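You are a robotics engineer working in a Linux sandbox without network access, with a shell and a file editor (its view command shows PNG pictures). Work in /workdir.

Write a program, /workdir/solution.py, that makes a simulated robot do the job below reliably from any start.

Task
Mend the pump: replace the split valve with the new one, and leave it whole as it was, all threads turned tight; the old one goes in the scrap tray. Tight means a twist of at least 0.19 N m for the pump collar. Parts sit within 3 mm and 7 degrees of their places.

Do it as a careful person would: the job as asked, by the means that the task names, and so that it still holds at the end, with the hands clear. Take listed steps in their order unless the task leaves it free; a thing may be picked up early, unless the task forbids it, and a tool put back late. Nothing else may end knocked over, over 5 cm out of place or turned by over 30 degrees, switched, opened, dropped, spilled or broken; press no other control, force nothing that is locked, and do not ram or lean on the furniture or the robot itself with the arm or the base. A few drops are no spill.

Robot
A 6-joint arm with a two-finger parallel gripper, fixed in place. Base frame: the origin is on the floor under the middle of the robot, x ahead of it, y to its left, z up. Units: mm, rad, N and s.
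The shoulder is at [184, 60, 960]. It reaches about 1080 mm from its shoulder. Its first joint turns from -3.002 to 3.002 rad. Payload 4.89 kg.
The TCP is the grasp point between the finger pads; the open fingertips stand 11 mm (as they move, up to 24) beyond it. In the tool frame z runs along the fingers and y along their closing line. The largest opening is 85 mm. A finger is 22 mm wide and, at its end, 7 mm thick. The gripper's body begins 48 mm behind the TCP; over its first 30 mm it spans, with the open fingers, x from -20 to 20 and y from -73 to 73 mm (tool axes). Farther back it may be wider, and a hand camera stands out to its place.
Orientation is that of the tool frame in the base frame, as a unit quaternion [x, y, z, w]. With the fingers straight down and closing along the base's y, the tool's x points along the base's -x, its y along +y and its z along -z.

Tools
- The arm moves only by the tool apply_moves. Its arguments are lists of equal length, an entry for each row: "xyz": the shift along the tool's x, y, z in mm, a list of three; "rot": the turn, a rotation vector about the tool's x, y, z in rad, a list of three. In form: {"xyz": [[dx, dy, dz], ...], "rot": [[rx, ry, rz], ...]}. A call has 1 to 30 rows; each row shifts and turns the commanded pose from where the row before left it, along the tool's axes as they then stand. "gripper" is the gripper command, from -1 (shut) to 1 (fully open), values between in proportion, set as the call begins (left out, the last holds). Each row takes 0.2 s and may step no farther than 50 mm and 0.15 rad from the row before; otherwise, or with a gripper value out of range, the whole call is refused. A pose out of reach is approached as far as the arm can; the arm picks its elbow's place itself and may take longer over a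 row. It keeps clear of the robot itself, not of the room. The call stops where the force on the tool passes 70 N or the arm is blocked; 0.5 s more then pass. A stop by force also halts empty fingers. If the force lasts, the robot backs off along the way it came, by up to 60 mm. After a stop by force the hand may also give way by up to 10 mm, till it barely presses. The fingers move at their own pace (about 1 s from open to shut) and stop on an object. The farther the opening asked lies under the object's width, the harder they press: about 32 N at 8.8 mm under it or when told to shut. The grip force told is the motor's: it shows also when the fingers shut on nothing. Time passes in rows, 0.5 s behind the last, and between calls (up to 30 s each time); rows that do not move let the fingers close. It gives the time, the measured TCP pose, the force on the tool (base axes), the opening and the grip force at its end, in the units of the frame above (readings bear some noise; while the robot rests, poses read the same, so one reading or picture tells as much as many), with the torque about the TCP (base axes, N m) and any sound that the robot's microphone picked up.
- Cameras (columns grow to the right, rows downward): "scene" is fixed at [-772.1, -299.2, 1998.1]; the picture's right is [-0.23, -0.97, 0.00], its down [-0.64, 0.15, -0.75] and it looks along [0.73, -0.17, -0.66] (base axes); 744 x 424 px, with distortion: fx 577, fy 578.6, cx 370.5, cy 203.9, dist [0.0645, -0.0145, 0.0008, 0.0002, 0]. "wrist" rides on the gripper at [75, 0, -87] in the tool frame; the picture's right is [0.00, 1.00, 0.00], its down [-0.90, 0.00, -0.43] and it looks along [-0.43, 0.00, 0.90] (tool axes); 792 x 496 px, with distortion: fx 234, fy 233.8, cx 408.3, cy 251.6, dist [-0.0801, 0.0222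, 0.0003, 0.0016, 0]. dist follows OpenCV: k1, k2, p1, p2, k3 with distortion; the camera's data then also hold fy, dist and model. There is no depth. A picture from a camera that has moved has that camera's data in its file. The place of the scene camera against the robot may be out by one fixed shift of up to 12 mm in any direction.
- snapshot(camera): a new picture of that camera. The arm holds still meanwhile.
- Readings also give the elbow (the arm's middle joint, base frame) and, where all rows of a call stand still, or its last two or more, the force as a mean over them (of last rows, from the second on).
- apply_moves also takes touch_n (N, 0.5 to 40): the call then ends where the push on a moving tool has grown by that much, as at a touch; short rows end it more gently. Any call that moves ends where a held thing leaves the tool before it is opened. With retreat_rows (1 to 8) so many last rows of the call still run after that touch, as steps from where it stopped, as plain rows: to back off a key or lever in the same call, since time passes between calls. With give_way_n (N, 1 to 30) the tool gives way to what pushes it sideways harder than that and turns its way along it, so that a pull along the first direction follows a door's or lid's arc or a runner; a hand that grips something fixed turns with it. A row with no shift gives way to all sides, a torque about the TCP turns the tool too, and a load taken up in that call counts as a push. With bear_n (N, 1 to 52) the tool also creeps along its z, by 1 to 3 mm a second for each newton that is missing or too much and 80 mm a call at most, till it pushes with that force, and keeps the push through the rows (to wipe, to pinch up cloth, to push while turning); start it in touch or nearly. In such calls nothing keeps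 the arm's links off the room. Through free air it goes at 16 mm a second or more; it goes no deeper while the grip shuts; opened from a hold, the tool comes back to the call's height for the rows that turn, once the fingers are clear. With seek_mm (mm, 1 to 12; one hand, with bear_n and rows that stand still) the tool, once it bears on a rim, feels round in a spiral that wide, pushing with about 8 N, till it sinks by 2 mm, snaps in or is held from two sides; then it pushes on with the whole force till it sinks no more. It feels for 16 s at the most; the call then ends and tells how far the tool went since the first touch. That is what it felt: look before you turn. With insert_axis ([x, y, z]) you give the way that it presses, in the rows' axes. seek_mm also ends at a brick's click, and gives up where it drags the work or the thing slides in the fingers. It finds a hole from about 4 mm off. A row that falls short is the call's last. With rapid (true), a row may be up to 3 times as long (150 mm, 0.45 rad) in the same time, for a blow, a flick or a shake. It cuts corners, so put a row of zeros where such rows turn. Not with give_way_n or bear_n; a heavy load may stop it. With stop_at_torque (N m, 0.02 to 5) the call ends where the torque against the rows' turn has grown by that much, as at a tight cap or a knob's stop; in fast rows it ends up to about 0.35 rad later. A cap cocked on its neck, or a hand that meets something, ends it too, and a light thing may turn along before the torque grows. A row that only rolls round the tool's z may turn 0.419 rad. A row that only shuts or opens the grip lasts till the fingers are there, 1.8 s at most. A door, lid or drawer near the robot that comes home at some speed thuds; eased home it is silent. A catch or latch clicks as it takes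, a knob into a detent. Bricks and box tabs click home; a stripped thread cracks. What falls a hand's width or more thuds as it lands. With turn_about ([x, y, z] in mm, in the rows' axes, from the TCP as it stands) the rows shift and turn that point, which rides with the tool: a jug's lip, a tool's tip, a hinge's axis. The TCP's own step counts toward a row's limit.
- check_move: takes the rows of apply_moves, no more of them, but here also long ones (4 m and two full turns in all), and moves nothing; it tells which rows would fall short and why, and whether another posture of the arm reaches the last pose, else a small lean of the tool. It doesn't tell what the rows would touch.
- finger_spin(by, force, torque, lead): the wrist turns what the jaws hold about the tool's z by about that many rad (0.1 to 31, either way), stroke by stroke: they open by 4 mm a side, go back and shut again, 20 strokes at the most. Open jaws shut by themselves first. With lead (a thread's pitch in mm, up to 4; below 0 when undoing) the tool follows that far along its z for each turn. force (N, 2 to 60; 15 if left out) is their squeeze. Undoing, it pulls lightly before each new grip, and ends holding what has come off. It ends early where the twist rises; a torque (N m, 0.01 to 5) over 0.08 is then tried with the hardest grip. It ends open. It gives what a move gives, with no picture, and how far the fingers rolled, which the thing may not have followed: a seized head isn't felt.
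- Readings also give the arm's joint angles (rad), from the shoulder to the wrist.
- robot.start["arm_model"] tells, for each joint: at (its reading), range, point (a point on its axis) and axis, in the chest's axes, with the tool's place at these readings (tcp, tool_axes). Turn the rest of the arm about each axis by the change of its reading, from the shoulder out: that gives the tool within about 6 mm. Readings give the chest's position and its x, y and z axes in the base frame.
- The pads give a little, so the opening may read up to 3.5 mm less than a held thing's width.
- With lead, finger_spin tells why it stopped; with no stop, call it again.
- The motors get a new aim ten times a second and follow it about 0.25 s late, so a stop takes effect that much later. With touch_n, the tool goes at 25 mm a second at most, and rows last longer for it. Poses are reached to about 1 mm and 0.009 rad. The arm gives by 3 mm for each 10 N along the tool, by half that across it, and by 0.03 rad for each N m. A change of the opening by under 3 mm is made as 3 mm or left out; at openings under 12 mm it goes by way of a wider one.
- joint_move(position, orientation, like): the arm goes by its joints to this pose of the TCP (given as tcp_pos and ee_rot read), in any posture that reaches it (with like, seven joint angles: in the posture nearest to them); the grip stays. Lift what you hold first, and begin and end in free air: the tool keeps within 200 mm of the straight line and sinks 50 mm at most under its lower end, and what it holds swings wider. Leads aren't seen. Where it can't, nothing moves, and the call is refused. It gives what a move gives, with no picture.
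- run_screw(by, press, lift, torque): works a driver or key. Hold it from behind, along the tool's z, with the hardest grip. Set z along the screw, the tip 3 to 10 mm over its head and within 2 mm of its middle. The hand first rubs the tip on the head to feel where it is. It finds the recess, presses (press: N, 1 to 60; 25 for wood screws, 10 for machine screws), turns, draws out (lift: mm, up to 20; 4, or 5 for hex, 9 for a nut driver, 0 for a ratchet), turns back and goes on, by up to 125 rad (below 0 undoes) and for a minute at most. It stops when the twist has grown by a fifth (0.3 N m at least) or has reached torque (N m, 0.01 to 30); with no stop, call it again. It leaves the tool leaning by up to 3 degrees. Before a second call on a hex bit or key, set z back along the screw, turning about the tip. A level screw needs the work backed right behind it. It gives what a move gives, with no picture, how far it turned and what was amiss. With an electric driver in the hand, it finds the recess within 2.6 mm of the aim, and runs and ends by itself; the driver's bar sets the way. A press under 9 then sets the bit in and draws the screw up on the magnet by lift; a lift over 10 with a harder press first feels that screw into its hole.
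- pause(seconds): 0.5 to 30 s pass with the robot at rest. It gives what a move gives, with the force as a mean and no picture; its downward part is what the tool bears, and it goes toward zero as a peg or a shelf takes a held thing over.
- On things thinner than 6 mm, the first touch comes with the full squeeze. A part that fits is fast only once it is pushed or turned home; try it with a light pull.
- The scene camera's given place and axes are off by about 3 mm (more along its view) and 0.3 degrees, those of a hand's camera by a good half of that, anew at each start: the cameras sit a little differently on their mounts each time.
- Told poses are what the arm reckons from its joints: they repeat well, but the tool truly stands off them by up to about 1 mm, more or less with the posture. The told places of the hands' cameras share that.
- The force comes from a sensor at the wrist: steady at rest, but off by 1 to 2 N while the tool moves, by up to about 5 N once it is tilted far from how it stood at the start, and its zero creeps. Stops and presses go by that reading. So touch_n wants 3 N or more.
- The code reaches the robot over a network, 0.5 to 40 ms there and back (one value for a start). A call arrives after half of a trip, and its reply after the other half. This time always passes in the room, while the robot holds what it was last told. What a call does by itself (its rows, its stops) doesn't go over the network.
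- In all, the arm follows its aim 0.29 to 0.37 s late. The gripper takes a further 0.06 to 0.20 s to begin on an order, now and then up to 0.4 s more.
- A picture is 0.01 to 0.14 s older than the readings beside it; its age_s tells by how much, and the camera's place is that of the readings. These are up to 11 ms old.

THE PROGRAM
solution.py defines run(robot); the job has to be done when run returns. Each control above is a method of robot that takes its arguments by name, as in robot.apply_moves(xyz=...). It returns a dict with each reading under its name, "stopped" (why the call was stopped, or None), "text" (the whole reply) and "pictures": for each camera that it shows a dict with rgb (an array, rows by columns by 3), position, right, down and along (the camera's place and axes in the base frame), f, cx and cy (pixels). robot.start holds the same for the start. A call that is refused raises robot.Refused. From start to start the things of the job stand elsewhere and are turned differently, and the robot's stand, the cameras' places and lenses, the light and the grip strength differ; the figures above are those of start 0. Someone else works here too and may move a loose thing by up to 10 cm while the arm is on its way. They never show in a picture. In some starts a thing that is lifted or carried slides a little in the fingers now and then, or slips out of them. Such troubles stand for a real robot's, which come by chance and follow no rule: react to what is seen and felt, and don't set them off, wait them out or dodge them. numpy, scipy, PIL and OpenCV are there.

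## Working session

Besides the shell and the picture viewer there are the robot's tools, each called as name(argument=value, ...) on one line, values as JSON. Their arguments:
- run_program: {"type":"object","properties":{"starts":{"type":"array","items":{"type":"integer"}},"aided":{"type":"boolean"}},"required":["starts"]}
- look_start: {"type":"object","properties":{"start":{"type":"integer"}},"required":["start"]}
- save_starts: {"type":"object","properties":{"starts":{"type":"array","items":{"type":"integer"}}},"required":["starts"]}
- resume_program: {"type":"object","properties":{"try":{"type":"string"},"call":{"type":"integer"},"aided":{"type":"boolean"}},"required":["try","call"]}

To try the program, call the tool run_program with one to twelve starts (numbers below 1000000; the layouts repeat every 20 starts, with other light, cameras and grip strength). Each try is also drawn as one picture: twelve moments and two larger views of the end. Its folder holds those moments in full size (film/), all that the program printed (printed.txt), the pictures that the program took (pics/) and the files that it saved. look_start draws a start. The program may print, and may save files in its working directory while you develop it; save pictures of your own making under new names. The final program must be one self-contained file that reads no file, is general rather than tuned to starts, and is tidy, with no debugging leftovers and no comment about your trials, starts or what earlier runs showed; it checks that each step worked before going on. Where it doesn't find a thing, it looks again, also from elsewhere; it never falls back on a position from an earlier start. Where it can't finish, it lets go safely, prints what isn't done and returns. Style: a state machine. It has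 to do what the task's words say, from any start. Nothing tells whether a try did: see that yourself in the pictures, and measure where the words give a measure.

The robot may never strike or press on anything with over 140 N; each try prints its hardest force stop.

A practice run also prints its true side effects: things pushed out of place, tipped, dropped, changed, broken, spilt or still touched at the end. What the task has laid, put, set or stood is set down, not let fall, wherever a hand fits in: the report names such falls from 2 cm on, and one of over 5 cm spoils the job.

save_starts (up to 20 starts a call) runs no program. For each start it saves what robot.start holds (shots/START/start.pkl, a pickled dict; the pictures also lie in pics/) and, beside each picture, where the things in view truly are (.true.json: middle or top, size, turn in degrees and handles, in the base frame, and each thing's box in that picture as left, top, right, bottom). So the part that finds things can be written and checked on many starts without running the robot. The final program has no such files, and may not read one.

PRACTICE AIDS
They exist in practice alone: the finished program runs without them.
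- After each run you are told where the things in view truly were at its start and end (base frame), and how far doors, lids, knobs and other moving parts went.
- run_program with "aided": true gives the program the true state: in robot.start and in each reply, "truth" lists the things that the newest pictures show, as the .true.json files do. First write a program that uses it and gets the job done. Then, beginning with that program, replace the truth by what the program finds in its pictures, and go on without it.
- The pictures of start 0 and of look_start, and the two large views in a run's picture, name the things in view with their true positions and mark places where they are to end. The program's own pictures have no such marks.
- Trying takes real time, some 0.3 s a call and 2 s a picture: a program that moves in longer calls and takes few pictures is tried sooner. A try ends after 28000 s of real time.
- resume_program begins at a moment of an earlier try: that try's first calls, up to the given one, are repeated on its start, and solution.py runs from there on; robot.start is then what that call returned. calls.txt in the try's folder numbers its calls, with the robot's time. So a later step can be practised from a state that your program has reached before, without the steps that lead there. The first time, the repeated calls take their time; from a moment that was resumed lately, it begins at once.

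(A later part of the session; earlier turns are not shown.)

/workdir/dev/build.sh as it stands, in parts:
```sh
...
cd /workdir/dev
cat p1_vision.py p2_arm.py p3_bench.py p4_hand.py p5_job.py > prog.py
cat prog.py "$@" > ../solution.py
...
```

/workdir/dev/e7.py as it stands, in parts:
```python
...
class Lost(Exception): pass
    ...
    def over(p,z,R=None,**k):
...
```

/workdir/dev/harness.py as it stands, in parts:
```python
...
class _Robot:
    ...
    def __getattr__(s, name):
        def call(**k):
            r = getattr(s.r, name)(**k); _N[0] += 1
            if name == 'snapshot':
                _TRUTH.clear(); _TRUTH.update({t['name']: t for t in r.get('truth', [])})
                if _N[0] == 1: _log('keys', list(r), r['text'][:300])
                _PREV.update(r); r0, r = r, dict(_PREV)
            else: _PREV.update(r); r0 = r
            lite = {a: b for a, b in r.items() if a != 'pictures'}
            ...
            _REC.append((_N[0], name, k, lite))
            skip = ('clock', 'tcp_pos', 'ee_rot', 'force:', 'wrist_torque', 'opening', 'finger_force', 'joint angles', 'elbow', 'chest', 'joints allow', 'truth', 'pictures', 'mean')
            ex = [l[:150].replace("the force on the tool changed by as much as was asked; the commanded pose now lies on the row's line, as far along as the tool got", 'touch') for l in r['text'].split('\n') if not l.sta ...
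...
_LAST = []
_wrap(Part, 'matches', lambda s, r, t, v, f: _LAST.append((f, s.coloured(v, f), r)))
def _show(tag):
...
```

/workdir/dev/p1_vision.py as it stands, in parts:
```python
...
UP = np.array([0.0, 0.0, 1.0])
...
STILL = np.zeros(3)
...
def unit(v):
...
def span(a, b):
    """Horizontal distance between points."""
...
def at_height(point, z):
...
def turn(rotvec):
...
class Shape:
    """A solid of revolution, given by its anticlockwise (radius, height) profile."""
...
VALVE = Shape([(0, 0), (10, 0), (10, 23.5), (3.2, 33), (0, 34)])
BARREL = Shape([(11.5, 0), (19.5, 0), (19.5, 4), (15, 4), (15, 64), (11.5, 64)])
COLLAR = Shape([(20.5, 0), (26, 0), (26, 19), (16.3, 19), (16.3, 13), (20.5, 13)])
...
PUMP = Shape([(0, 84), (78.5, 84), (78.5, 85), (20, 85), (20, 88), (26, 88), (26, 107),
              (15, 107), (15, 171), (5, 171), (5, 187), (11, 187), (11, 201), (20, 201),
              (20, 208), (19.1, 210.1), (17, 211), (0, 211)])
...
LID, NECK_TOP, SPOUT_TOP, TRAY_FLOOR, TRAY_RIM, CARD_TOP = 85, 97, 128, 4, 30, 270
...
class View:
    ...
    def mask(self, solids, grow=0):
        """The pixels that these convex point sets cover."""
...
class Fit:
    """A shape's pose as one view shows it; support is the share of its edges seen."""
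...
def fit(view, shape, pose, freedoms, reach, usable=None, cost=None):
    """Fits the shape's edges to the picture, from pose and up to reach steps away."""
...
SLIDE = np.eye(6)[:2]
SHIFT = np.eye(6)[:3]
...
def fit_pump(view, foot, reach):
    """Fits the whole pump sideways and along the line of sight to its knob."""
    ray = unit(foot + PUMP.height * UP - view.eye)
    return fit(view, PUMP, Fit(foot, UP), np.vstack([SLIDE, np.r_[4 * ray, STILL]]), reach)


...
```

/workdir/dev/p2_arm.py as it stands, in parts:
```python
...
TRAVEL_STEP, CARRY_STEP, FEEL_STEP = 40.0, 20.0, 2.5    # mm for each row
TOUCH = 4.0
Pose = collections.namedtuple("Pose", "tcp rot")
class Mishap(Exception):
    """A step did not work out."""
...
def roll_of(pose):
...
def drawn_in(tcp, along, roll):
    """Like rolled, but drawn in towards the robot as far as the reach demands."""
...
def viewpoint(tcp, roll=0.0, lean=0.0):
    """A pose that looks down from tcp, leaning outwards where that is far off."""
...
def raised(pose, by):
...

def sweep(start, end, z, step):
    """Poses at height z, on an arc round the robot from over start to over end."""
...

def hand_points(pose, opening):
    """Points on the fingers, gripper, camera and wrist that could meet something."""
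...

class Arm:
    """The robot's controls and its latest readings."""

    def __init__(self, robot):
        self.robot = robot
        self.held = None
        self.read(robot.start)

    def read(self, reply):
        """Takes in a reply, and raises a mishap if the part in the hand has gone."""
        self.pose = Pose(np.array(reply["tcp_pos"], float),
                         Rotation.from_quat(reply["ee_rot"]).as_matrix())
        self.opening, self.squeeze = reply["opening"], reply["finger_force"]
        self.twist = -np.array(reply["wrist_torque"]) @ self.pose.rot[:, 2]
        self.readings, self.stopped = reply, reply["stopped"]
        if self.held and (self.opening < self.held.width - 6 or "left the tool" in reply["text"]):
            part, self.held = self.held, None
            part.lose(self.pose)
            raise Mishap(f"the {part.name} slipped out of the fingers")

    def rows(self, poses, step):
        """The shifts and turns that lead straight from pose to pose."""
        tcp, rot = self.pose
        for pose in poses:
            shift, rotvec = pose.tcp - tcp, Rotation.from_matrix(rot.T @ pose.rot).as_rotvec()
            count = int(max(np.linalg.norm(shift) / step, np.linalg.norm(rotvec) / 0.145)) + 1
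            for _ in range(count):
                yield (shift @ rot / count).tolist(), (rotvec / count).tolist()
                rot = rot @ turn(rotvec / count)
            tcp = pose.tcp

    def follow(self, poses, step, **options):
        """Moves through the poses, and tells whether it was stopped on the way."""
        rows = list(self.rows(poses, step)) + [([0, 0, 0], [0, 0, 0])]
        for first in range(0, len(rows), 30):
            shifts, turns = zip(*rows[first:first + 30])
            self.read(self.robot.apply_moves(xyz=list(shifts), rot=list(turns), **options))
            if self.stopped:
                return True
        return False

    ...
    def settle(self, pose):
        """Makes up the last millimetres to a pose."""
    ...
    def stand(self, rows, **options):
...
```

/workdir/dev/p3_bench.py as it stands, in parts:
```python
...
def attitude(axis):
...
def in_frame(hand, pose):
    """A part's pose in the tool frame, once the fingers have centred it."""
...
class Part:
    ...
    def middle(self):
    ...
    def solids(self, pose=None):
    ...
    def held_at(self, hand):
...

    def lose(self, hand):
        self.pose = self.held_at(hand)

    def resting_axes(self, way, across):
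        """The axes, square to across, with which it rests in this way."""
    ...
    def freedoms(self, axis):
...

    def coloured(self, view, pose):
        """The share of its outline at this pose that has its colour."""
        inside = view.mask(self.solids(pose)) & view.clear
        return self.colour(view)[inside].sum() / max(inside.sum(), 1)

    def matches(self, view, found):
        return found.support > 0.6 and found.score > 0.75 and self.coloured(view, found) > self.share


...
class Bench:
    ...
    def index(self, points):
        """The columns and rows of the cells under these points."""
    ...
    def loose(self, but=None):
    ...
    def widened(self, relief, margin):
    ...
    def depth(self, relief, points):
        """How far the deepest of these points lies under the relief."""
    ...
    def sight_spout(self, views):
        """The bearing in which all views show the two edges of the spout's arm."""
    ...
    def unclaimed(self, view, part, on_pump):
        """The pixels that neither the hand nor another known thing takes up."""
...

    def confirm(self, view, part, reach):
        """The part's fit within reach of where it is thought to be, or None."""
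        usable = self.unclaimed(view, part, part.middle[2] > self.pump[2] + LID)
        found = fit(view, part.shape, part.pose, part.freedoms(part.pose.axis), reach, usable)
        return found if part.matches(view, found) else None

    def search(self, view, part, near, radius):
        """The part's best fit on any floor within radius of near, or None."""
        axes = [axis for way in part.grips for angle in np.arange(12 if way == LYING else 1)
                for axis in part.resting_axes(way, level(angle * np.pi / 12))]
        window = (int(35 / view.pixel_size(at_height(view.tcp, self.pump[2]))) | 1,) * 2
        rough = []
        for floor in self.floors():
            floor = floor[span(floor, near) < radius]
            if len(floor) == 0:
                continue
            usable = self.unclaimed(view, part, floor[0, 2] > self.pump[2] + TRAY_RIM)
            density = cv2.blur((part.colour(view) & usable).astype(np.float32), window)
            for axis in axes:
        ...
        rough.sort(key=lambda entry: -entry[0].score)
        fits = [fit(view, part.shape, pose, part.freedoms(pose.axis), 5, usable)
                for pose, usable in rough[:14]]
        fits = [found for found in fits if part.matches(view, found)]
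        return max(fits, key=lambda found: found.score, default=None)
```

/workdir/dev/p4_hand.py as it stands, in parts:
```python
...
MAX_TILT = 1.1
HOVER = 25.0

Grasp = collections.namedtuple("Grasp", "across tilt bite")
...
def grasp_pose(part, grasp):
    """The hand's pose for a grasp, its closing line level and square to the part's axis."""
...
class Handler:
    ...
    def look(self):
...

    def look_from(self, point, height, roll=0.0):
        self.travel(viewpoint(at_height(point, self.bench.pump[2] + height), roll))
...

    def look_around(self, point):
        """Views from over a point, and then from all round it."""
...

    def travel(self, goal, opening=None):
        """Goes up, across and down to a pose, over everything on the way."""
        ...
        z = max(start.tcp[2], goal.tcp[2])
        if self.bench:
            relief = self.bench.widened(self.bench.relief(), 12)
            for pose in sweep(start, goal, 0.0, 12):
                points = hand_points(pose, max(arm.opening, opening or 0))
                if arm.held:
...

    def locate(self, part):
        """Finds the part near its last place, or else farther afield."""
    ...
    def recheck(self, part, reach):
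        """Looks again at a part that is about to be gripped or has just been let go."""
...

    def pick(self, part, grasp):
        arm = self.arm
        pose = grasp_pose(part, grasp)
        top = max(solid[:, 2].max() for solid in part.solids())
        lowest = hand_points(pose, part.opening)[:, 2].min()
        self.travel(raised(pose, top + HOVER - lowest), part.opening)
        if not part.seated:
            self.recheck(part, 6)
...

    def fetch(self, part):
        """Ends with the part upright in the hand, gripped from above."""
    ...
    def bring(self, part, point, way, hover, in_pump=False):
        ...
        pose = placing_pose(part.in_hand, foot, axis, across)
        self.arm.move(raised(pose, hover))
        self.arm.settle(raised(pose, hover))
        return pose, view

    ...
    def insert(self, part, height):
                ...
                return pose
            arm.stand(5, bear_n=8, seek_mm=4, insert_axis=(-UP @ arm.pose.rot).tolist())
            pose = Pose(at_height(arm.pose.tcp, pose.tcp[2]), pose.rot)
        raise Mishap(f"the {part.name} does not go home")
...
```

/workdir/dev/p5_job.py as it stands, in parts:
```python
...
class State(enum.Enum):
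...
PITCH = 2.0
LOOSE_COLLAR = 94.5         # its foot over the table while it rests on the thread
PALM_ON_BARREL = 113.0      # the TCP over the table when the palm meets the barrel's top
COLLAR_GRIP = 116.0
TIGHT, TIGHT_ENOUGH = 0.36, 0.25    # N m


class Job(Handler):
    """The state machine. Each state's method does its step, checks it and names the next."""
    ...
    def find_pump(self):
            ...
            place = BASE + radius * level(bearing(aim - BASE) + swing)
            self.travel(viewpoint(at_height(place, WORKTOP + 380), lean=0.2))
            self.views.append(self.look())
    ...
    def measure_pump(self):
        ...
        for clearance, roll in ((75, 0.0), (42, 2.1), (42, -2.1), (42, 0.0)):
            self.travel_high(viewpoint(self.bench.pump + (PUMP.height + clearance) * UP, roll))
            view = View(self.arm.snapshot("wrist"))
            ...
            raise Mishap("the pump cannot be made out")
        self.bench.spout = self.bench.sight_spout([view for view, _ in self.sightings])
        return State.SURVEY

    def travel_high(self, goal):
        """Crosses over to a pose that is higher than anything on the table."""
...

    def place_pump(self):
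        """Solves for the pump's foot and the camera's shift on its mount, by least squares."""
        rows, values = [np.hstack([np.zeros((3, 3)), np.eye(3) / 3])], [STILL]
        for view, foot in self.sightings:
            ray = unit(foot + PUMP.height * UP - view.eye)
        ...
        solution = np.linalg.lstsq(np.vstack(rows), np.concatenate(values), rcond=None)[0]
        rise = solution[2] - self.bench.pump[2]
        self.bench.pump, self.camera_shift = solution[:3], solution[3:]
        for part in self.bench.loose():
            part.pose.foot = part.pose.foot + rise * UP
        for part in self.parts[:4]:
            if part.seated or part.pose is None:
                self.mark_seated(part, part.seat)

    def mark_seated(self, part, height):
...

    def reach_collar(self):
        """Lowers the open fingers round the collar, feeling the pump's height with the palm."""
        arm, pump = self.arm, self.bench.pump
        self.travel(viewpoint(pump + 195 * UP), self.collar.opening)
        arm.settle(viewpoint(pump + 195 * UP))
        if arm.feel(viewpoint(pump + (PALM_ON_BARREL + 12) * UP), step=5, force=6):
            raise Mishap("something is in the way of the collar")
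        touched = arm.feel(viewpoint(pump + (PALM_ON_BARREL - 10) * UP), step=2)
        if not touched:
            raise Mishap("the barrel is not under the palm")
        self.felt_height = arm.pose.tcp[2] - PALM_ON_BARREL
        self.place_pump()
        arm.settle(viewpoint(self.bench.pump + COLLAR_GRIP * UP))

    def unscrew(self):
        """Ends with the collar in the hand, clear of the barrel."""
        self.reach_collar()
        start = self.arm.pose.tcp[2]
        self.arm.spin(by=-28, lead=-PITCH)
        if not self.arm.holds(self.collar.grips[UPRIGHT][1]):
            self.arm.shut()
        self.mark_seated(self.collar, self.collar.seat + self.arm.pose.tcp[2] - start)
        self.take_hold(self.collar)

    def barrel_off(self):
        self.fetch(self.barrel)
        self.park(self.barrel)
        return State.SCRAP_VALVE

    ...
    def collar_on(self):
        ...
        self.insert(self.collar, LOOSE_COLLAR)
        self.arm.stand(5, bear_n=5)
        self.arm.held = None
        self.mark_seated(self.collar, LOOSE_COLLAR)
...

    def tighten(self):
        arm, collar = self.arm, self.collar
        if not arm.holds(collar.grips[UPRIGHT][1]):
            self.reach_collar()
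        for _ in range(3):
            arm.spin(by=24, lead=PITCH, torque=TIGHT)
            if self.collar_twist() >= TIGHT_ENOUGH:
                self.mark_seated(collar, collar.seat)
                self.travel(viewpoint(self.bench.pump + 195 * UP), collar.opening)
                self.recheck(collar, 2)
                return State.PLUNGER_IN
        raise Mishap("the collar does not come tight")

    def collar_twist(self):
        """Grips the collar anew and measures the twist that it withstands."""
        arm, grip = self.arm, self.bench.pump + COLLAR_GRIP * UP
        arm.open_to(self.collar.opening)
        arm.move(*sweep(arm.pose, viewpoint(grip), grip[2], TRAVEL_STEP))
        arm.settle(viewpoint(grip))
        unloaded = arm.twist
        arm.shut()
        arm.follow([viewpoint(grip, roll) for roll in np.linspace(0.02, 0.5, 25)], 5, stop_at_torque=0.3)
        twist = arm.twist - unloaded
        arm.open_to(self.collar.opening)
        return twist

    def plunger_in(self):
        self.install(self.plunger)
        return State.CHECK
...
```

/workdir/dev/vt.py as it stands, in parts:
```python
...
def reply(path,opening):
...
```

```bash
cd /workdir/runs; head -75 013_start0/log.txt | cut -c1-260; echo; grep -A22 -m1 'S COLLAR_OFF' 013_start13/log.txt | cut -c1-300
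```

```text
S FIND_PUMP
keys ['stopped', 'text', 'taken', 'truth', 'pictures'] taken
 2 t4 apply 16  (186.0 -545.2 1175.9) j0.00 F(1 -1 -0) Tz-0.02 op85.2 0.0
 3 t5 apply 3  (186.9 -546.1 1129.6) j0.00 F(1 -1 -0) Tz-0.01 op85.2 0.1
S MEASURE_PUMP
 5 t9 apply 12  (525.4 -652.3 1130.6) j0.00 F(1 0 -0) Tz-0.01 op85.2 0.0
 6 t11 apply 4  (524.6 -652.7 1015.8) j-0.01 F(0 -1 -0) Tz0.01 op85.2 0.0
V pump (520.4 -648.1 732.4) shift (-0.0 -0.0 0.0) last (520.4 -648.1 732.4) [520.0, -645.0, 869.0]
 8 t16 apply 19  (520.1 -648.4 1015.6) j2.10 F(1 -0 -0) Tz0.00 op85.2 0.0
 9 t17 apply 2  (520.8 -648.2 985.9) j2.10 F(0 0 -0) Tz0.00 op85.2 0.0
V pump (520.0 -645.7 732.4) shift (2.3 0.8 0.0) last (517.6 -644.7 732.0) [520.0, -645.0, 869.0]
 11 t24 apply 30  (520.2 -645.5 985.2) j-1.60 F(0 0 0) Tz0.01 op85.2 0.0
 12 t25 apply 5  (519.9 -645.1 985.6) j-2.11 F(0 0 -0) Tz0.00 op85.2 0.1
 13 t26 apply 2  (519.9 -646.1 985.7) j-2.10 F(0 0 -0) Tz-0.01 op85.2 0.0
V pump (520.3 -645.8 732.6) shift (2.3 1.0 -0.0) last (523.1 -644.1 731.7) [520.0, -645.0, 869.0]
 15 t31 apply 19  (520.0 -645.9 985.5) j-0.00 F(0 -0 -0) Tz0.00 op85.2 0.1
 16 t32 apply 2  (520.1 -645.9 985.5) j-0.00 F(0 -0 -0) Tz0.00 op85.2 0.1
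V pump (520.4 -645.8 732.8) shift (2.2 1.0 -0.0) last (520.6 -648.1 733.0) [520.0, -645.0, 869.0]
S SURVEY
V tray (199.2 -638.2 732.8) [203.0, -638.0, 744.0]
V search @17 new valve OK (760.2 -652.0 732.8) ax(0.00 0.00 1.00) sc1.78 su1.00 col0.71 err(3.2 -4.0 -7.2) truetilt 0 0.5s
S PLUNGER_OUT
 18 t35 apply 2  (520.2 -645.7 989.1) j-0.00 F(0 -0 -1) Tz0.00 op85.2 0.0
 19 t36 apply 1 {'gripper': np.float64(0.25)} (520.1 -645.7 989.1) j-0.01 F(0 0 -0) Tz0.01 op53.3 0.1
 20 t38 apply 3  (521.1 -645.8 988.9) j-0.07 F(1 0 -1) Tz0.00 op53.3 0.0
 21 t38 apply 2  (520.1 -645.6 989.0) j-0.07 F(0 0 -0) Tz-0.01 op53.3 0.1
 22 t40 apply 2  (519.8 -646.6 989.1) j-0.08 F(1 -0 -1) Tz0.01 op53.3 0.0
 23 t42 apply 10 {'touch_n': 6} (520.6 -646.2 945.7) j-0.07 F(-0 0 0) Tz0.01 op53.3 0.1
 24 t43 apply 2  (521.0 -645.7 945.7) j-0.07 F(0 0 0) Tz0.01 op53.3 0.1
 25 t44 apply 2  (520.6 -645.9 945.7) j-0.07 F(0 -0 0) Tz0.00 op53.3 0.1
 26 t46 apply 1 {'gripper': -1} (520.6 -645.9 945.9) j-0.07 F(0 0 -0) Tz-0.01 op39.1 31.4
 27 t48 apply 6  (520.1 -645.5 988.1) j-0.07 F(0 0 -1) Tz0.00 op39.1 31.0
 28 t52 apply 14  (336.0 -770.6 988.1) j-0.09 F(0 -0 -1) Tz0.01 op39.1 31.2
 29 t54 apply 9  (336.8 -770.1 839.7) j-0.07 F(0 -0 -0) Tz0.02 op39.1 31.3
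V grip @30 plunger was (0.3 0.0 82.1) d (-0.3 -0.0 -0.2) dtilt (-0.0) prior err(-0.3 -1.2 -7.4) truetilt 0 now err(-0.2 -1.5 -7.2) truetilt 0
 31 t55 apply 2  (336.7 -770.1 839.6) j-0.09 F(0 -0 -0) Tz0.00 op39.1 31.7
 32 t56 apply 2  (336.8 -770.2 839.7) j-0.09 F(0 -0 -0) Tz0.01 op39.1 31.6
 33 t57 apply 2  (336.1 -768.9 839.5) j-0.08 F(0 -0 -0) Tz0.00 op39.1 30.8
 34 t60 apply 17 {'touch_n': 4.0} (335.9 -770.2 815.0) j-0.08 F(0 0 0) Tz0.01 op39.1 31.5 stopped in row 12: touch
 35 t62 apply 1 {'gripper': np.float64(0.25)} (335.9 -770.2 814.9) j-0.08 F(0 0 0) Tz0.01 op53.6 0.0
 36 t63 apply 4  (335.9 -769.8 858.8) j-0.08 F(0 -0 -1) Tz0.00 op53.6 0.1
V confirm @37 plunger OK (336.5 -770.9 732.8) ax(0.00 0.01 1.00) sc1.70 su0.95 col0.77 err(0.5 -0.7 -7.2) truetilt 0 0.2s
S COLLAR_OFF
 38 t64 apply 3  (336.8 -769.9 927.7) j-0.08 F(0 -0 -1) Tz0.00 op53.6 0.0
 39 t66 apply 1 {'gripper': np.float64(0.53)} (336.8 -769.9 927.6) j-0.08 F(0 -0 -1) Tz0.00 op65.7 0.1
 40 t69 apply 8  (519.6 -645.2 927.3) j0.00 F(0 -0 -0) Tz0.00 op65.7 0.1
 41 t70 apply 2  (519.5 -646.1 928.5) j-0.01 F(-0 -0 -0) Tz0.00 op65.7 0.1
 42 t71 apply 2  (520.4 -646.5 927.2) j0.00 F(0 -0 -0) Tz0.00 op65.7 0.0
 43 t75 apply 15 {'touch_n': 6} (521.0 -644.7 857.7) j0.00 F(0 -1 -0) Tz0.02 op65.7 0.0
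 44 t77 apply 12 {'touch_n': 4.0} (521.1 -645.3 853.1) j0.00 F(0 0 -0) Tz0.02 op65.7 0.1 stopped in row 5: touch
V pump (520.4 -645.9 740.1) shift (2.0 1.0 -6.8) last (520.6 -648.1 733.0) [520.0, -645.0, 869.0]
 45 t78 apply 2  (519.7 -645.2 856.2) j0.00 F(0 -1 -1) Tz0.00 op65.7 0.0
 46 t79 apply 2  (520.5 -646.3 855.9) j0.00 F(0 -0 -1) Tz0.00 op65.7 0.1
 47 t154 finge 0 {'force': 30, 'by': -28, 'lead': -2.0} (520.1 -644.8 861.4) j-2.63 F(0 -0 -1) Tz-0.01 op64.8 0.0 fingers rolled: -15.202 strokes: 7
 48 t156 apply 1 {'gripper': -1} (520.1 -644.8 861.5) j-2.63 F(0 -0 -1) Tz-0.01 op51.5 30.8
 49 t157 apply 9  (520.1 -644.1 870.2) j-2.62 F(2 -3 -5) Tz-0.01 op49.9 30.8 stops so far: 1, the hardest at 70 N stopped in row 4: the force on the tool passed its limit at 70 N (the readings are from after the stop); the commanded pose is now the measured on
M COLLAR_OFF @49 the collar is stuck
 50 t159 apply 22  (513.2 -645.4 872.9) j-2.29 F(-8 0 -2) Tz0.02 op41.2 4.8 stops so far: 2, the hardest at 85 N stopped in row 6: the force on the tool passed its limit at 85 N (the readings are from after the stop); the commanded pose is now the measured one
 51 t161 apply 1 {'gripper': 0.28} (513.5 -645.4 872.9) j-2.30 F(0 -0 -1) Tz0.01 op54.9 0.2 stops so far: 2, the hardest at 85 N
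 52 t162 apply 2  (516.6 -643.7 907.9) j-2.29 F(0 -0 -1) Tz-0.02 op54.9 0.0 stops so far: 2, the hardest at 85 N
 53 t163 apply 3  (514.1 -645.5 909.8) j-2.29 F(1 -0 -0) Tz0.00 op54.9 0.0 stops so far: 2, the hardest at 85 N
S COLLAR_OFF
 54 t168 apply 20  (513.8 -646.8 909.8) j0.00 F(0 -0 -0) Tz0.00 op54.9 0.0 stops so far: 2, the hardest at 85 N
V search @55 collar OK (553.9 -641.0 851.1) ax(-0.68 -0.74 0.00) sc0.99 su0.62 col0.57 err(27.5 -3.0 9.1) truetilt 0 1.4s
 56 t170 apply 3  (545.3 -649.2 910.8) j-0.00 F(-6 -2 1) Tz0.05 op56.1 3.7 stops so far: 2, the hardest at 85 N
 57 t171 apply 2  (545.8 -649.0 910.8) j-0.01 F(-10 -4 2) Tz0.08 op56.4 5.5 stops so far: 2, the hardest at 85 N
V confirm @58 collar NO (550.5 -645.5 851.1) ax(-0.85 -0.52 0.00) sc0.55 su0.38 col0.68 err(22.4 -5.5 9.1) truetilt 0 0.3s
V search @58 collar NO (541.0 -696.2 851.1) ax(-0.56 0.83 0.00) sc0.90 su0.50 col0.60 err(15.7 -43.4 9.1) truetilt 0 1.6s
 59 t175 apply 4  (548.4 -647.0 999.4) j-0.00 F(0 -0 -1) Tz-0.01 op54.9 0.0 stops so far: 2, the hardest at 85 N
 60 t176 apply 6  (469.4 -543.6 999.4) j0.01 F(1 -0 -1) Tz-0.01 op54.9 0.0 stops so far: 2, the hardest at 85 N
V confirm @61 collar NO (548.0 -642.6 851.1) ax(-0.85 -0.53 0.00) sc0.72 su0.51 col0.49 err(20.0 -2.6 9.1) truetilt 0 0.2s
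V search @61 collar NO (754.8 -413.9 766.1) ax(0.20 -0.98 0.00) sc1.24 su0.72 col0.05 err(236.7 221.8 -75.9) truetilt 0 1.3s
 62 t180 apply 7  (649.4 -566.8 1000.6) j-0.01 F(0 -0 -1) Tz0.00 op54.9 0.0 stops so far: 2, the hardest at 85 N
V confirm @63 collar NO (538.2 -626.6 851.1) ax(-0.41 -0.91 0.00) sc0.39 su0.25 col0.82 err(14.3 9.7 9.1) truetilt 0 0.2s
V search @63 collar NO (240.8 -682.0 766.1) ax(0.40 -0.92 0.00) sc0.92 su0.70 col0.11 err(-275.4 -45.7 -75.9) truetilt 0 2.2s

S COLLAR_OFF
 38 t64 apply 3  (411.2 -565.4 933.0) j0.09 F(0 0 -0) Tz-0.03 op53.7 0.0
 39 t65 apply 1 {'gripper': np.float64(0.53)} (411.2 -565.4 933.0) j0.09 F(0 0 -0) Tz-0.04 op65.6 0.0
 40 t67 apply 8  (618.4 -646.4 933.2) j0.01 F(-0 0 1) Tz-0.02 op65.6 0.1
 41 t68 apply 2  (619.0 -646.0 933.1) j0.00 F(0 1 1) Tz-0.02 op65.6 0.0
 42 t69 apply 2  (619.1 -646.2 933.4) j-0.01 F(-1 0 0) Tz-0.04 op65.6 0.0
 43 t73 apply 16 {'touch_n': 6} (619.6 -645.7 862.9) j0.00 F(0 1 1) Tz0.01 op65.6 0.0
 44 t75 apply 12 {'touch_n': 4.0} (619.8 -645.8 853.0) j0.00 F(0 0 1) Tz-0.01 op65.6 0.2 stopped in row 8: touch
V pump (619.2 -645.5 740.0) shift (0.0 1.8 -1.8) last (617.7 -646.0 739.1) [620.0, -645.0, 869.0]
 45 t76 apply 2  (618.7 -645.4 855.8) j0.00 F(-0 0 1) Tz-0.01 op65.6 0.0
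 46 t77 apply 2  (618.9 -646.2 855.9) j0.00 F(-1 1 0) Tz-0.03 op65.6 0.0
 47 t140 finge 0 {'force': 30, 'by': -28, 'lead': -2.0} (619.9 -645.0 861.1) j-2.63 F(-0 0 1) Tz-0.01 op64.9 0.1 fingers rolled: -12.06 strokes: 6
 48 t142 apply 1 {'gripper': -1} (619.9 -645.0 861.2) j-2.63 F(0 0 1) Tz-0.02 op52.0 34.8
 49 t143 apply 9  (620.4 -644.8 918.1) j-2.63 F(0 1 2) Tz-0.03 op41.1 0.1 stopped in row 6: the held thing left the tool; the commanded pose is now the measured one
M COLLAR_OFF @49 the collar slipped out of the fingers
 50 t145 apply 3  (620.2 -644.9 918.1) j-2.63 F(-1 0 1) Tz-0.04 op29.9 34.7
S COLLAR_OFF
 51 t150 apply 23  (620.3 -644.8 917.9) j0.01 F(0 0 0) Tz-0.01 op29.9 34.7
 52 t151 apply 2  (620.3 -645.0 917.8) j-0.01 F(-3 4 15) Tz-0.01 op29.9 35.4
V search @53 collar OK (647.4 -635.3 851.0) ax(-0.65 -0.76 0.00) sc1.08 su0.66 col0.61 err(21.2 2.5 10.0) truetilt 0 1.4s
 54 t153 apply 3  (627.6 -647.0 917.7) j0.00 F(-35 -0 16) Tz-0.05 op29.9 34.3
 55 t154 apply 2  (631.8 -650.3 913.8) j-0.01 F(-57 -16 20) Tz0.29 op30.3 35.1
V confirm @56 collar NO (648.7 -637.5 851.0) ax(-0.69 -0.73 0.00) sc0.83 su0.52 col0.53 err(22.2 0.6 9.0) truetilt 0 0.2s
```

```bash
cd /workdir/dev; python3 - <<'E'
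def sub(fn,*pairs):
    s=open(fn).read()
    for a,b in zip(pairs[::2],pairs[1::2]):
        assert s.count(a)==1,(fn,s.count(a),a)
        s=s.replace(a,b)
    open(fn,'w').write(s)
open('ed.py','w').write('''def sub(fn,*pairs):
    s=open(fn).read()
    for a,b in zip(pairs[::2],pairs[1::2]):
        assert s.count(a)==1,(fn,s.count(a),a)
        s=s.replace(a,b)
    open(fn,'w').write(s)
def between(fn,a,b,new):
    s=open(fn).read();i=s.index(a);j=s.index(b,i) if b else len(s)
    open(fn,'w').write(s[:i]+new+s[j:])
''')
from ed import between
between('p2_arm.py','class Arm:',None,'''class Arm:
    """The robot's controls and its latest readings.

    Rows start from the commanded pose, which the robot does not tell; aim is its estimate.
    """

    def __init__(self, robot):
        self.robot = robot
        self.held = None
        self.read(robot.start)

    def read(self, reply, aim=None):
        """Takes in a reply, and raises a mishap if the part in the hand has gone."""
        self.readings, self.stopped = reply, reply["stopped"]
        self.pose = Pose(np.array(reply["tcp_pos"], float),
                         Rotation.from_quat(reply["ee_rot"]).as_matrix())
        self.opening, self.squeeze = reply["opening"], reply["finger_force"]
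        self.twist = -np.array(reply["wrist_torque"]) @ self.pose.rot[:, 2]
        self.aim = self.pose
        if aim and not self.stopped:
            shift, rotvec = difference(aim, self.pose)
            if np.linalg.norm(shift) < 3 and np.linalg.norm(rotvec) < 0.03:
                self.aim = Pose(aim.tcp + 0.3 * shift, aim.rot @ turn(0.3 * rotvec))
        if self.held and (self.opening < self.held.width - 6 or "left the tool" in reply["text"]):
            part = self.held
            part.pose = part.held_at(self.pose)
            self.open_to(part.opening)
            raise Mishap(f"the {part.name} slipped out of the fingers")

    def follow(self, poses, step, **options):
        """Moves straight from pose to pose, and tells whether it was stopped on the way."""
        rows, (tcp, rot) = [], self.aim
        for pose in poses:
            shift, rotvec = difference(Pose(tcp, rot), pose)
            count = int(max(np.linalg.norm(shift) / step, np.linalg.norm(rotvec) / 0.145)) + 1
            for _ in range(count):
                row = (shift @ rot / count).tolist(), (rotvec / count).tolist()
                tcp, rot = tcp + shift / count, rot @ turn(rotvec / count)
                rows.append((*row, Pose(tcp, rot)))
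        rows.append(([0, 0, 0], [0, 0, 0], Pose(tcp, rot)))
        for first in range(0, len(rows), 30):
            shifts, turns, aims = zip(*rows[first:first + 30])
            self.read(self.robot.apply_moves(xyz=list(shifts), rot=list(turns), **options), aims[-1])
            if self.stopped:
                return True
        return False

    def move(self, *poses):
        """Moves through free air."""
        if self.follow(poses, 1.05 * (CARRY_STEP if self.held else TRAVEL_STEP)):
            raise Mishap(f"the arm was stopped: {self.stopped}")

    def adjust(self, pose):
        """Moves to a pose, unless it is as good as there."""
        shift, rotvec = difference(self.aim, pose)
        if np.linalg.norm(shift) > 0.4 or np.linalg.norm(rotvec) > 0.01:
            self.move(pose)

    def cross(self, goal, z=0.0):
        """Goes up to at least height z, round the robot to over the goal, and down to it."""
        z = max(z, self.aim.tcp[2], goal.tcp[2])
        path = sweep(self.aim, goal, z, CARRY_STEP if self.held else TRAVEL_STEP)
        if z > self.aim.tcp[2] + 2:
            self.move(path[0])
        self.move(*path)
        self.adjust(goal)

    def feel(self, pose, step=FEEL_STEP, force=TOUCH):
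        """Moves slowly towards a pose, and tells whether it touched something first."""
        return self.follow([pose], step, touch_n=force)

    def press(self, force, **options):
        """Bears straight down with this force."""
        self.read(self.robot.apply_moves(xyz=[[0, 0, 0]] * 5, rot=[[0, 0, 0]] * 5, bear_n=force,
                                         insert_axis=(-UP @ self.pose.rot).tolist(), **options))

    def set_gripper(self, command):
        self.read(self.robot.apply_moves(xyz=[[0, 0, 0]], rot=[[0, 0, 0]], gripper=command), self.aim)

    def open_to(self, opening):
        self.held = None
        if abs(opening - self.opening) > 2 or self.squeeze > 2:
            self.set_gripper(min(float(opening) / 42.5 - 1, 1.0))

    def shut(self):
        self.set_gripper(-1.0)

    def holds(self, width):
        return self.squeeze > 5 and width - 4.5 < self.opening < width + 2.5

    def spin(self, **options):
        self.held = None
        self.read(self.robot.finger_spin(force=30, **options))

    def snapshot(self, camera):
        return {**self.readings, **self.robot.snapshot(camera=camera)}
''')
sub('p2_arm.py','''def sweep(start''','''def difference(start, end):
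    """The shift (base axes) and the turn (tool axes) from one pose to another."""
    return end.tcp - start.tcp, Rotation.from_matrix(start.rot.T @ end.rot).as_rotvec()


def sweep(start''')
sub('p1_vision.py','''BARREL = Shape(''','''VALVE_TOP = Shape([(0, 12), (10, 12), (10, 23.5), (3.2, 33), (0, 34)])    # over its pocket
BARREL = Shape(''')
sub('p3_bench.py','''    def lose(self, hand):
        self.pose = self.held_at(hand)

''','',
'''    def coloured(self, view, pose):
        """The share of its outline at this pose that has its colour."""
        inside = view.mask(self.solids(pose)) & view.clear
        return self.colour(view)[inside].sum() / max(inside.sum(), 1)

    def matches(self, view, found):
        return found.support > 0.6 and found.score > 0.75 and self.coloured(view, found) > self.share
''','''    def coloured(self, view, pose, usable):
        """The share of its outline at this pose that has its colour."""
        inside = view.mask(self.solids(pose)) & usable
        return self.colour(view)[inside].sum() / max(inside.sum(), 1)

    def matches(self, view, found, usable):
        return (found.support > 0.72 and found.score > 1.05
                and self.coloured(view, found, usable) > self.share)
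''')
between('p3_bench.py','    def confirm(self','    def search(self','''    def confirm(self, view, part, reach):
        """The part's fit within reach of where it is thought to be, or None."""
        if part.seated:
            return self.sight_seated(view, part)
        usable = self.unclaimed(view, part, part.middle[2] > self.pump[2] + LID)
        found = fit(view, part.shape, part.pose, part.freedoms(part.pose.axis), reach, usable)
        return found if part.matches(view, found, usable) else None

    def sight_seated(self, view, part):
        """The part's fit on its seat in the pump, or None."""
        usable, shape = self.unclaimed(view, part, True), part.shape
        seat = Fit(self.pump + part.seat * UP, UP)
        found = fit(view, VALVE_TOP if shape is VALVE else shape, seat, 2 * SHIFT[2:], 4, usable)
        found = fit(view, VALVE_TOP if shape is VALVE else shape, found, SLIDE, 1, usable)
        there = span(found.foot, seat.foot) < 2.5 and -3 < found.foot[2] - seat.foot[2] < 9
        return found if there and part.matches(view, found, usable) else None

''')
sub('p3_bench.py','''        fits = [fit(view, part.shape, pose, part.freedoms(pose.axis), 5, usable)
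                for pose, usable in rough[:14]]
        fits = [found for found in fits if part.matches(view, found)]
''','''        fits = [(fit(view, part.shape, pose, part.freedoms(pose.axis), 5, usable), usable)
                for pose, usable in rough[:14]]
        fits = [found for found, usable in fits if part.matches(view, found, usable)]
        if span(near, self.pump) < radius:
            fits += filter(None, [self.sight_seated(view, part)])
''')
between('p4_hand.py','    def look_from(self','    def look_around','''    def look_from(self, point, height):
        goal = viewpoint(at_height(point, self.bench.pump[2] + height))
        self.travel(viewpoint(at_height(point, max(goal.tcp[2], self.clear_height(goal, goal)))))
        return self.look()

''')
between('p4_hand.py','    def travel(self','    def locate','''    def clear_height(self, start, goal):
        """The height at which the hand and its load pass over everything between two poses."""
        relief, held = self.bench.widened(self.bench.relief(), 12), self.arm.held
        depths = []
        for pose in sweep(start, goal, 0.0, 12):
            points = [hand_points(pose, self.arm.opening), *(held.solids(held.held_at(pose)) if held else ())]
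            depths.append(self.bench.depth(relief, np.vstack(points)))
        return max(depths) + 12

    def travel(self, goal):
        self.arm.cross(goal, self.clear_height(self.arm.aim, goal))

''')
between('p4_hand.py','    def pick(self','    def fetch','''    def over(self, part, pose):
        """The pose raised till the open fingertips hover over the part."""
        top = max(solid[:, 2].max() for solid in part.solids())
        return raised(pose, top + HOVER - hand_points(pose, part.opening)[:, 2].min())

    def pick(self, part, grasp):
        arm = self.arm
        arm.open_to(part.opening)
        self.travel(self.over(part, grasp_pose(part, grasp)))
        if not part.seated:
            self.recheck(part, 6)
            arm.adjust(self.over(part, grasp_pose(part, grasp)))
        if arm.feel(grasp_pose(part, grasp), step=5, force=6):
            part.known = part.seated = False
            raise Mishap(f"something is in the way of the {part.name}")
        if not part.seated:
            self.recheck(part, 4)
            arm.adjust(grasp_pose(part, grasp))
        arm.shut()
        self.take_hold(part)

    def take_hold(self, part):
        """Checks that the shut fingers have the part, and lifts it clear of its place."""
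        arm, seated = self.arm, part.seated
        part.width = part.grips[attitude(part.pose.axis)][1]
        part.known = part.seated = False
        if not arm.holds(part.width):
            raise Mishap(f"the fingers missed the {part.name}")
        part.in_hand, arm.held = in_frame(arm.pose, part.pose), part
        lift = self.bench.pump[2] + part.entry - part.pose.foot[2] if seated else 0.0
        start = arm.aim
        if arm.feel(raised(start, lift + 12), step=5, force=20):
            arm.feel(start, force=10)
            arm.open_to(part.opening)
            part.known, part.seated = True, seated
            raise Mishap(f"the {part.name} is stuck")

''')
sub('p4_hand.py','''        self.arm.move(raised(pose, hover))
        self.arm.settle(raised(pose, hover))
''','''        self.arm.adjust(raised(pose, hover))
''','''        top = max(solid[:, 2].max() for solid in part.solids())
        lowest = hand_points(self.arm.pose, part.opening)[:, 2].min()
        self.arm.follow([raised(self.arm.pose, top + HOVER - lowest)], 15)
''','''        self.arm.follow([self.over(part, self.arm.aim)], 15)
''','''            arm.stand(5, bear_n=8, seek_mm=4, insert_axis=(-UP @ arm.pose.rot).tolist())
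''','''            arm.press(8, seek_mm=4)
''','''        if self.bench:
            self.travel(viewpoint(at_height(arm.pose.tcp, max(arm.pose.tcp[2], self.bench.pump[2] + 170)),
                                  roll_of(arm.pose)))
''','''        if self.bench and arm.aim.tcp[2] < self.bench.pump[2] + CLEAR:
            top = at_height(arm.aim.tcp, self.bench.pump[2] + CLEAR)
            arm.feel(drawn_in(top, arm.aim.rot[:, 2], roll_of(arm.aim)), step=5, force=15)
''','HOVER = 25.0\n','HOVER = 25.0    # mm between the fingertips and a part, or a part and its place\nCLEAR = 250.0   # the TCP over the table, with the fingertips above the whole pump\n')
between('p5_job.py','    def travel_high','    def place_pump','')
s=open('p5_job.py').read().replace('self.travel_high(','self.arm.cross(').replace("self.travel(viewpoint(at_height(place","self.arm.cross(viewpoint(at_height(place");open('p5_job.py','w').write(s)
between('p5_job.py','    def reach_collar','    def barrel_off','''    def reach_collar(self):
        """Lowers the open fingers round the collar, feeling the pump's height with the palm."""
        arm, pump = self.arm, self.bench.pump
        arm.open_to(self.collar.opening)
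        self.travel(viewpoint(pump + OVER_BARREL * UP))
        if arm.feel(viewpoint(pump + (PALM_ON_BARREL + 14) * UP), step=5, force=6):
            raise Mishap("something is in the way of the collar")
        if not arm.feel(viewpoint(pump + (PALM_ON_BARREL - 12) * UP), step=2):
            raise Mishap("the barrel is not under the palm")
        self.felt_height = arm.pose.tcp[2] - PALM_ON_BARREL
        self.place_pump()
        arm.move(viewpoint(self.collar.pose.foot + COLLAR_GRIP * UP))

    def unscrew(self):
        """Ends with the collar in the hand, clear of the barrel."""
        arm = self.arm
        self.reach_collar()
        for _ in range(4):
            arm.spin(by=-12, lead=-PITCH)
            if arm.holds(COLLAR_WIDTH):
                break
        else:
            arm.move(viewpoint(self.bench.pump + (LOOSE_COLLAR + COLLAR_GRIP) * UP, roll_of(arm.aim)))
            arm.shut()
        self.mark_seated(self.collar, arm.pose.tcp[2] - COLLAR_GRIP - self.bench.pump[2])
        self.take_hold(self.collar)

''')
sub('p5_job.py','COLLAR_GRIP = 116.0\n','''OVER_BARREL = 200.0         # the same with the fingertips well above the barrel
COLLAR_GRIP = 28.0          # the TCP over the foot of the gripped collar
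COLLAR_WIDTH = 2 * COLLAR.radius
''','''        rows, values = [np.hstack([np.zeros((3, 3)), np.eye(3) / 3])], [STILL]
''','''        along = self.sightings[0][0].axes[2] @ self.sightings[0][0].rot
        rows, values = [np.hstack([np.zeros((3, 3)), weighting(along, 4.0, 1.5)])], [STILL]
''','''            ray = unit(foot + PUMP.height * UP - view.eye)
            weight = np.eye(3) / 0.3 - np.outer(ray, ray) * (1 / 0.3 - 1 / 2.0)
''','''            weight = weighting(unit(foot + PUMP.height * UP - view.eye), 1.5, 0.3)
''','''        rise = solution[2] - self.bench.pump[2]
        self.bench.pump, self.camera_shift = solution[:3], solution[3:]
        for part in self.bench.loose():
            part.pose.foot = part.pose.foot + rise * UP
        for part in self.parts[:4]:
            if part.seated or part.pose is None:
                self.mark_seated(part, part.seat)
''','''        moved = solution[:3] - self.bench.pump
        self.bench.pump, self.camera_shift = solution[:3], solution[3:]
        for part in self.bench.loose():
            part.pose.foot = part.pose.foot + (moved if part.seated else moved * UP)
''','''        self.bench.spout = self.bench.sight_spout([view for view, _ in self.sightings])
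''','''        self.bench.spout = self.bench.sight_spout([view for view, _ in self.sightings])
        for part in (self.plunger, self.collar, self.barrel, self.old_valve):
            self.mark_seated(part, part.seat)
''','''        self.arm.stand(5, bear_n=5)
''','''        self.arm.press(5)
''','''class Job(Handler):''','''def weighting(axis, along, across):
    """The least-squares weight of a point with these errors along an axis and across it."""
    return np.eye(3) / across + np.outer(axis, axis) * (1 / along - 1 / across)


class Job(Handler):''')
between('p5_job.py','    def tighten','    def plunger_in','''    def tighten(self):
        arm, collar = self.arm, self.collar
        if not arm.holds(COLLAR_WIDTH):
            self.reach_collar()
        for _ in range(5):
            arm.spin(by=12, lead=PITCH, torque=TIGHT)
            if self.collar_twist() >= TIGHT_ENOUGH:
                self.mark_seated(collar, collar.seat)
                self.travel(viewpoint(self.bench.pump + OVER_BARREL * UP))
                self.recheck(collar, 2)
                return State.PLUNGER_IN
        raise Mishap("the collar does not come tight")

    def collar_twist(self):
        """Grips the collar anew and measures the twist that it withstands."""
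        arm = self.arm
        lowest = self.bench.pump + (self.collar.seat + COLLAR_GRIP) * UP
        grip = at_height(lowest, max(lowest[2], arm.pose.tcp[2]))
        arm.open_to(self.collar.opening)
        arm.cross(viewpoint(grip))
        unloaded = arm.twist
        arm.shut()
        arm.follow([viewpoint(grip, roll) for roll in np.linspace(0.02, 0.5, 25)], 5, stop_at_torque=0.3)
        twist = arm.twist - unloaded
        arm.open_to(self.collar.opening)
        return twist

''')
sub('harness.py',"lambda s, r, t, v, f: _LAST.append((f, s.coloured(v, f), r))","lambda s, r, t, v, f, u: _LAST.append((f, s.coloured(v, f, u), r))","'pictures', 'mean')","'pictures', 'mean', 'stops so far')")
E
./build.sh harness.py
```

```text
1424 prog.py
```

run_program(starts=[0,13,3], aided=true)

```text
start 0: the program ran to its end; ended at 409 s after 170 calls; force stops 0; side effects: none; picture: runs/014_start0/film.png
truly, at the start (base frame, mm): new valve middle [757.0, -648.0, 757.0], turned -104.0 degrees; pump barrel middle [520.0, -645.0, 869.0], turned 180.0 degrees; pump plunger middle [520.0, -645.0, 904.0], turned 180.0 degrees; pump collar middle [520.0, -645.0, 838.0], turned 180.0 degrees; plunger top middle [520.0, -645.0, 939.0], turned 180.0 degrees; spump scrap top [203.0, -638.0, 744.0], turned -164.0 degrees
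truly, at the end (base frame, mm): pump barrel middle [520.0, -645.0, 869.0], turned -180.0 degrees; pump plunger middle [336.0, -773.0, 773.0], turned 165.0 degrees; pump collar middle [344.0, -622.0, 749.0], turned -157.0 degrees; plunger top middle [336.0, -773.0, 808.0], turned 165.0 degrees; split valve middle [203.0, -636.0, 761.0], turned 150.0 degrees; spump scrap top [203.0, -638.0, 744.0], turned -164.0 degrees; plunger rest middle [790.0, -715.0, 754.0], turned 180.0 degrees; sauce pump leaflet middle [827.0, -926.0, 873.0], turned -162.0 degrees
Trying to put the barrel back: the barrel is not where it was.
Trying to put the barrel back: the barrel is out of reach.
Trying to put the barrel back: the barrel is out of reach.
Trying to put the barrel back: the barrel is out of reach.
Trying to put the barrel back: the barrel is out of reach.
Trying to put the barrel back: the barrel is not where it was.
Trying to put the barrel back: the barrel is out of reach.
Trying to put the barrel back: the barrel is not in sight.
Not done: put the barrel back; put the collar back; tighten the collar; put the plunger back; check the finished work.
calls 170 clock 408.6

start 13: the program ran to its end; ended at 353 s after 136 calls; force stops 0; side effects: none; picture: runs/014_start13/film.png
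truly, at the start (base frame, mm): new valve middle [749.0, -550.0, 757.0], turned 120.0 degrees; pump barrel middle [620.0, -645.0, 869.0], turned 180.0 degrees; pump plunger middle [620.0, -645.0, 904.0], turned 180.0 degrees; pump collar middle [620.0, -645.0, 838.0], turned 180.0 degrees; plunger top middle [620.0, -645.0, 939.0], turned 180.0 degrees; spump scrap top [359.0, -739.0, 744.0], turned -172.0 degrees
truly, at the end (base frame, mm): new valve middle [749.0, -550.0, 757.0], turned 120.0 degrees; pump barrel middle [620.0, -645.0, 869.0], turned -180.0 degrees; pump plunger middle [411.0, -565.0, 773.0], turned 165.0 degrees; pump collar middle [264.0, -585.0, 749.0], turned 146.0 degrees; plunger top middle [411.0, -565.0, 808.0], turned 165.0 degrees; spump scrap top [359.0, -739.0, 744.0], turned -172.0 degrees; scrap tray middle [359.0, -739.0, 755.0], turned -172.0 degrees
Trying to unscrew the collar: the collar slipped out of the fingers.
Trying to unscrew the collar: the collar is not where it was.
Trying to unscrew the collar: the collar is not where it was.
Trying to unscrew the collar: the collar is not where it was.
Trying to unscrew the collar: the collar is not where it was.
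Trying to unscrew the collar: the collar is not where it was.
Trying to unscrew the collar: the collar is not where it was.
Trying to unscrew the collar: the collar is not where it was.
Not done: unscrew the collar; lift the barrel off; put the split valve in the scrap tray; fit the new valve; put the barrel back; put the collar back; tighten the collar; put the plunger back; check the finished work.
calls 136 clock 353.4

start 3: the program ran to its end; ended at 295 s after 92 calls; force stops 4, the hardest at 103 N; side effects: none; picture: runs/014_start3/film.png
truly, at the start (base frame, mm): pump barrel middle [647.0, -407.0, 869.0], turned -135.0 degrees; pump plunger middle [647.0, -407.0, 904.0], turned -135.0 degrees; pump collar middle [647.0, -407.0, 838.0], turned -135.0 degrees; plunger top middle [647.0, -407.0, 939.0], turned -135.0 degrees; spump scrap top [562.0, -726.0, 744.0], turned -105.0 degrees
truly, at the end (base frame, mm): new valve middle [761.0, -377.0, 757.0], turned -8.0 degrees; pump barrel middle [646.0, -407.0, 869.0], turned -136.0 degrees; pump plunger middle [469.0, -547.0, 773.0], turned -150.0 degrees; pump collar middle [746.0, -208.0, 749.0], turned -116.0 degrees; plunger top middle [469.0, -547.0, 808.0], turned -150.0 degrees; spump scrap top [562.0, -726.0, 744.0], turned -105.0 degrees; scrap tray middle [562.0, -726.0, 755.0], turned -105.0 degrees; plunger rest middle [887.0, -265.0, 754.0], turned -135.0 degrees; sauce pump leaflet middle [1069.0, -387.0, 873.0], turned -116.0 degrees
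Trying to lift the barrel off: the barrel slipped out of the fingers.
Trying to lift the barrel off: the barrel is not where it was.
Trying to lift the barrel off: the barrel is not where it was.
Trying to lift the barrel off: the barrel is not where it was.
Trying to lift the barrel off: the arm was stopped: stopped in row 3: the force on the tool passed its limit at 103 N (the readings are from after the stop); the commanded pose is now the measured one.
Trying to lift the barrel off: the arm was stopped: stopped in row 3: the force on the tool passed its limit at 97 N (the readings are from after the stop); the commanded pose is now the measured one.
Trying to lift the barrel off: the arm was stopped: stopped in row 3: the force on the tool passed its limit at 87 N (the readings are from after the stop); the commanded pose is now the measured one.
Trying to lift the barrel off: the arm was stopped: stopped in row 3: the force on the tool passed its limit at 80 N (the readings are from after the stop); the commanded pose is now the measured one.
Not done: lift the barrel off; put the split valve in the scrap tray; fit the new valve; put the barrel back; put the collar back; tighten the collar; put the plunger back; check the finished work.
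calls 92 clock 294.9
```

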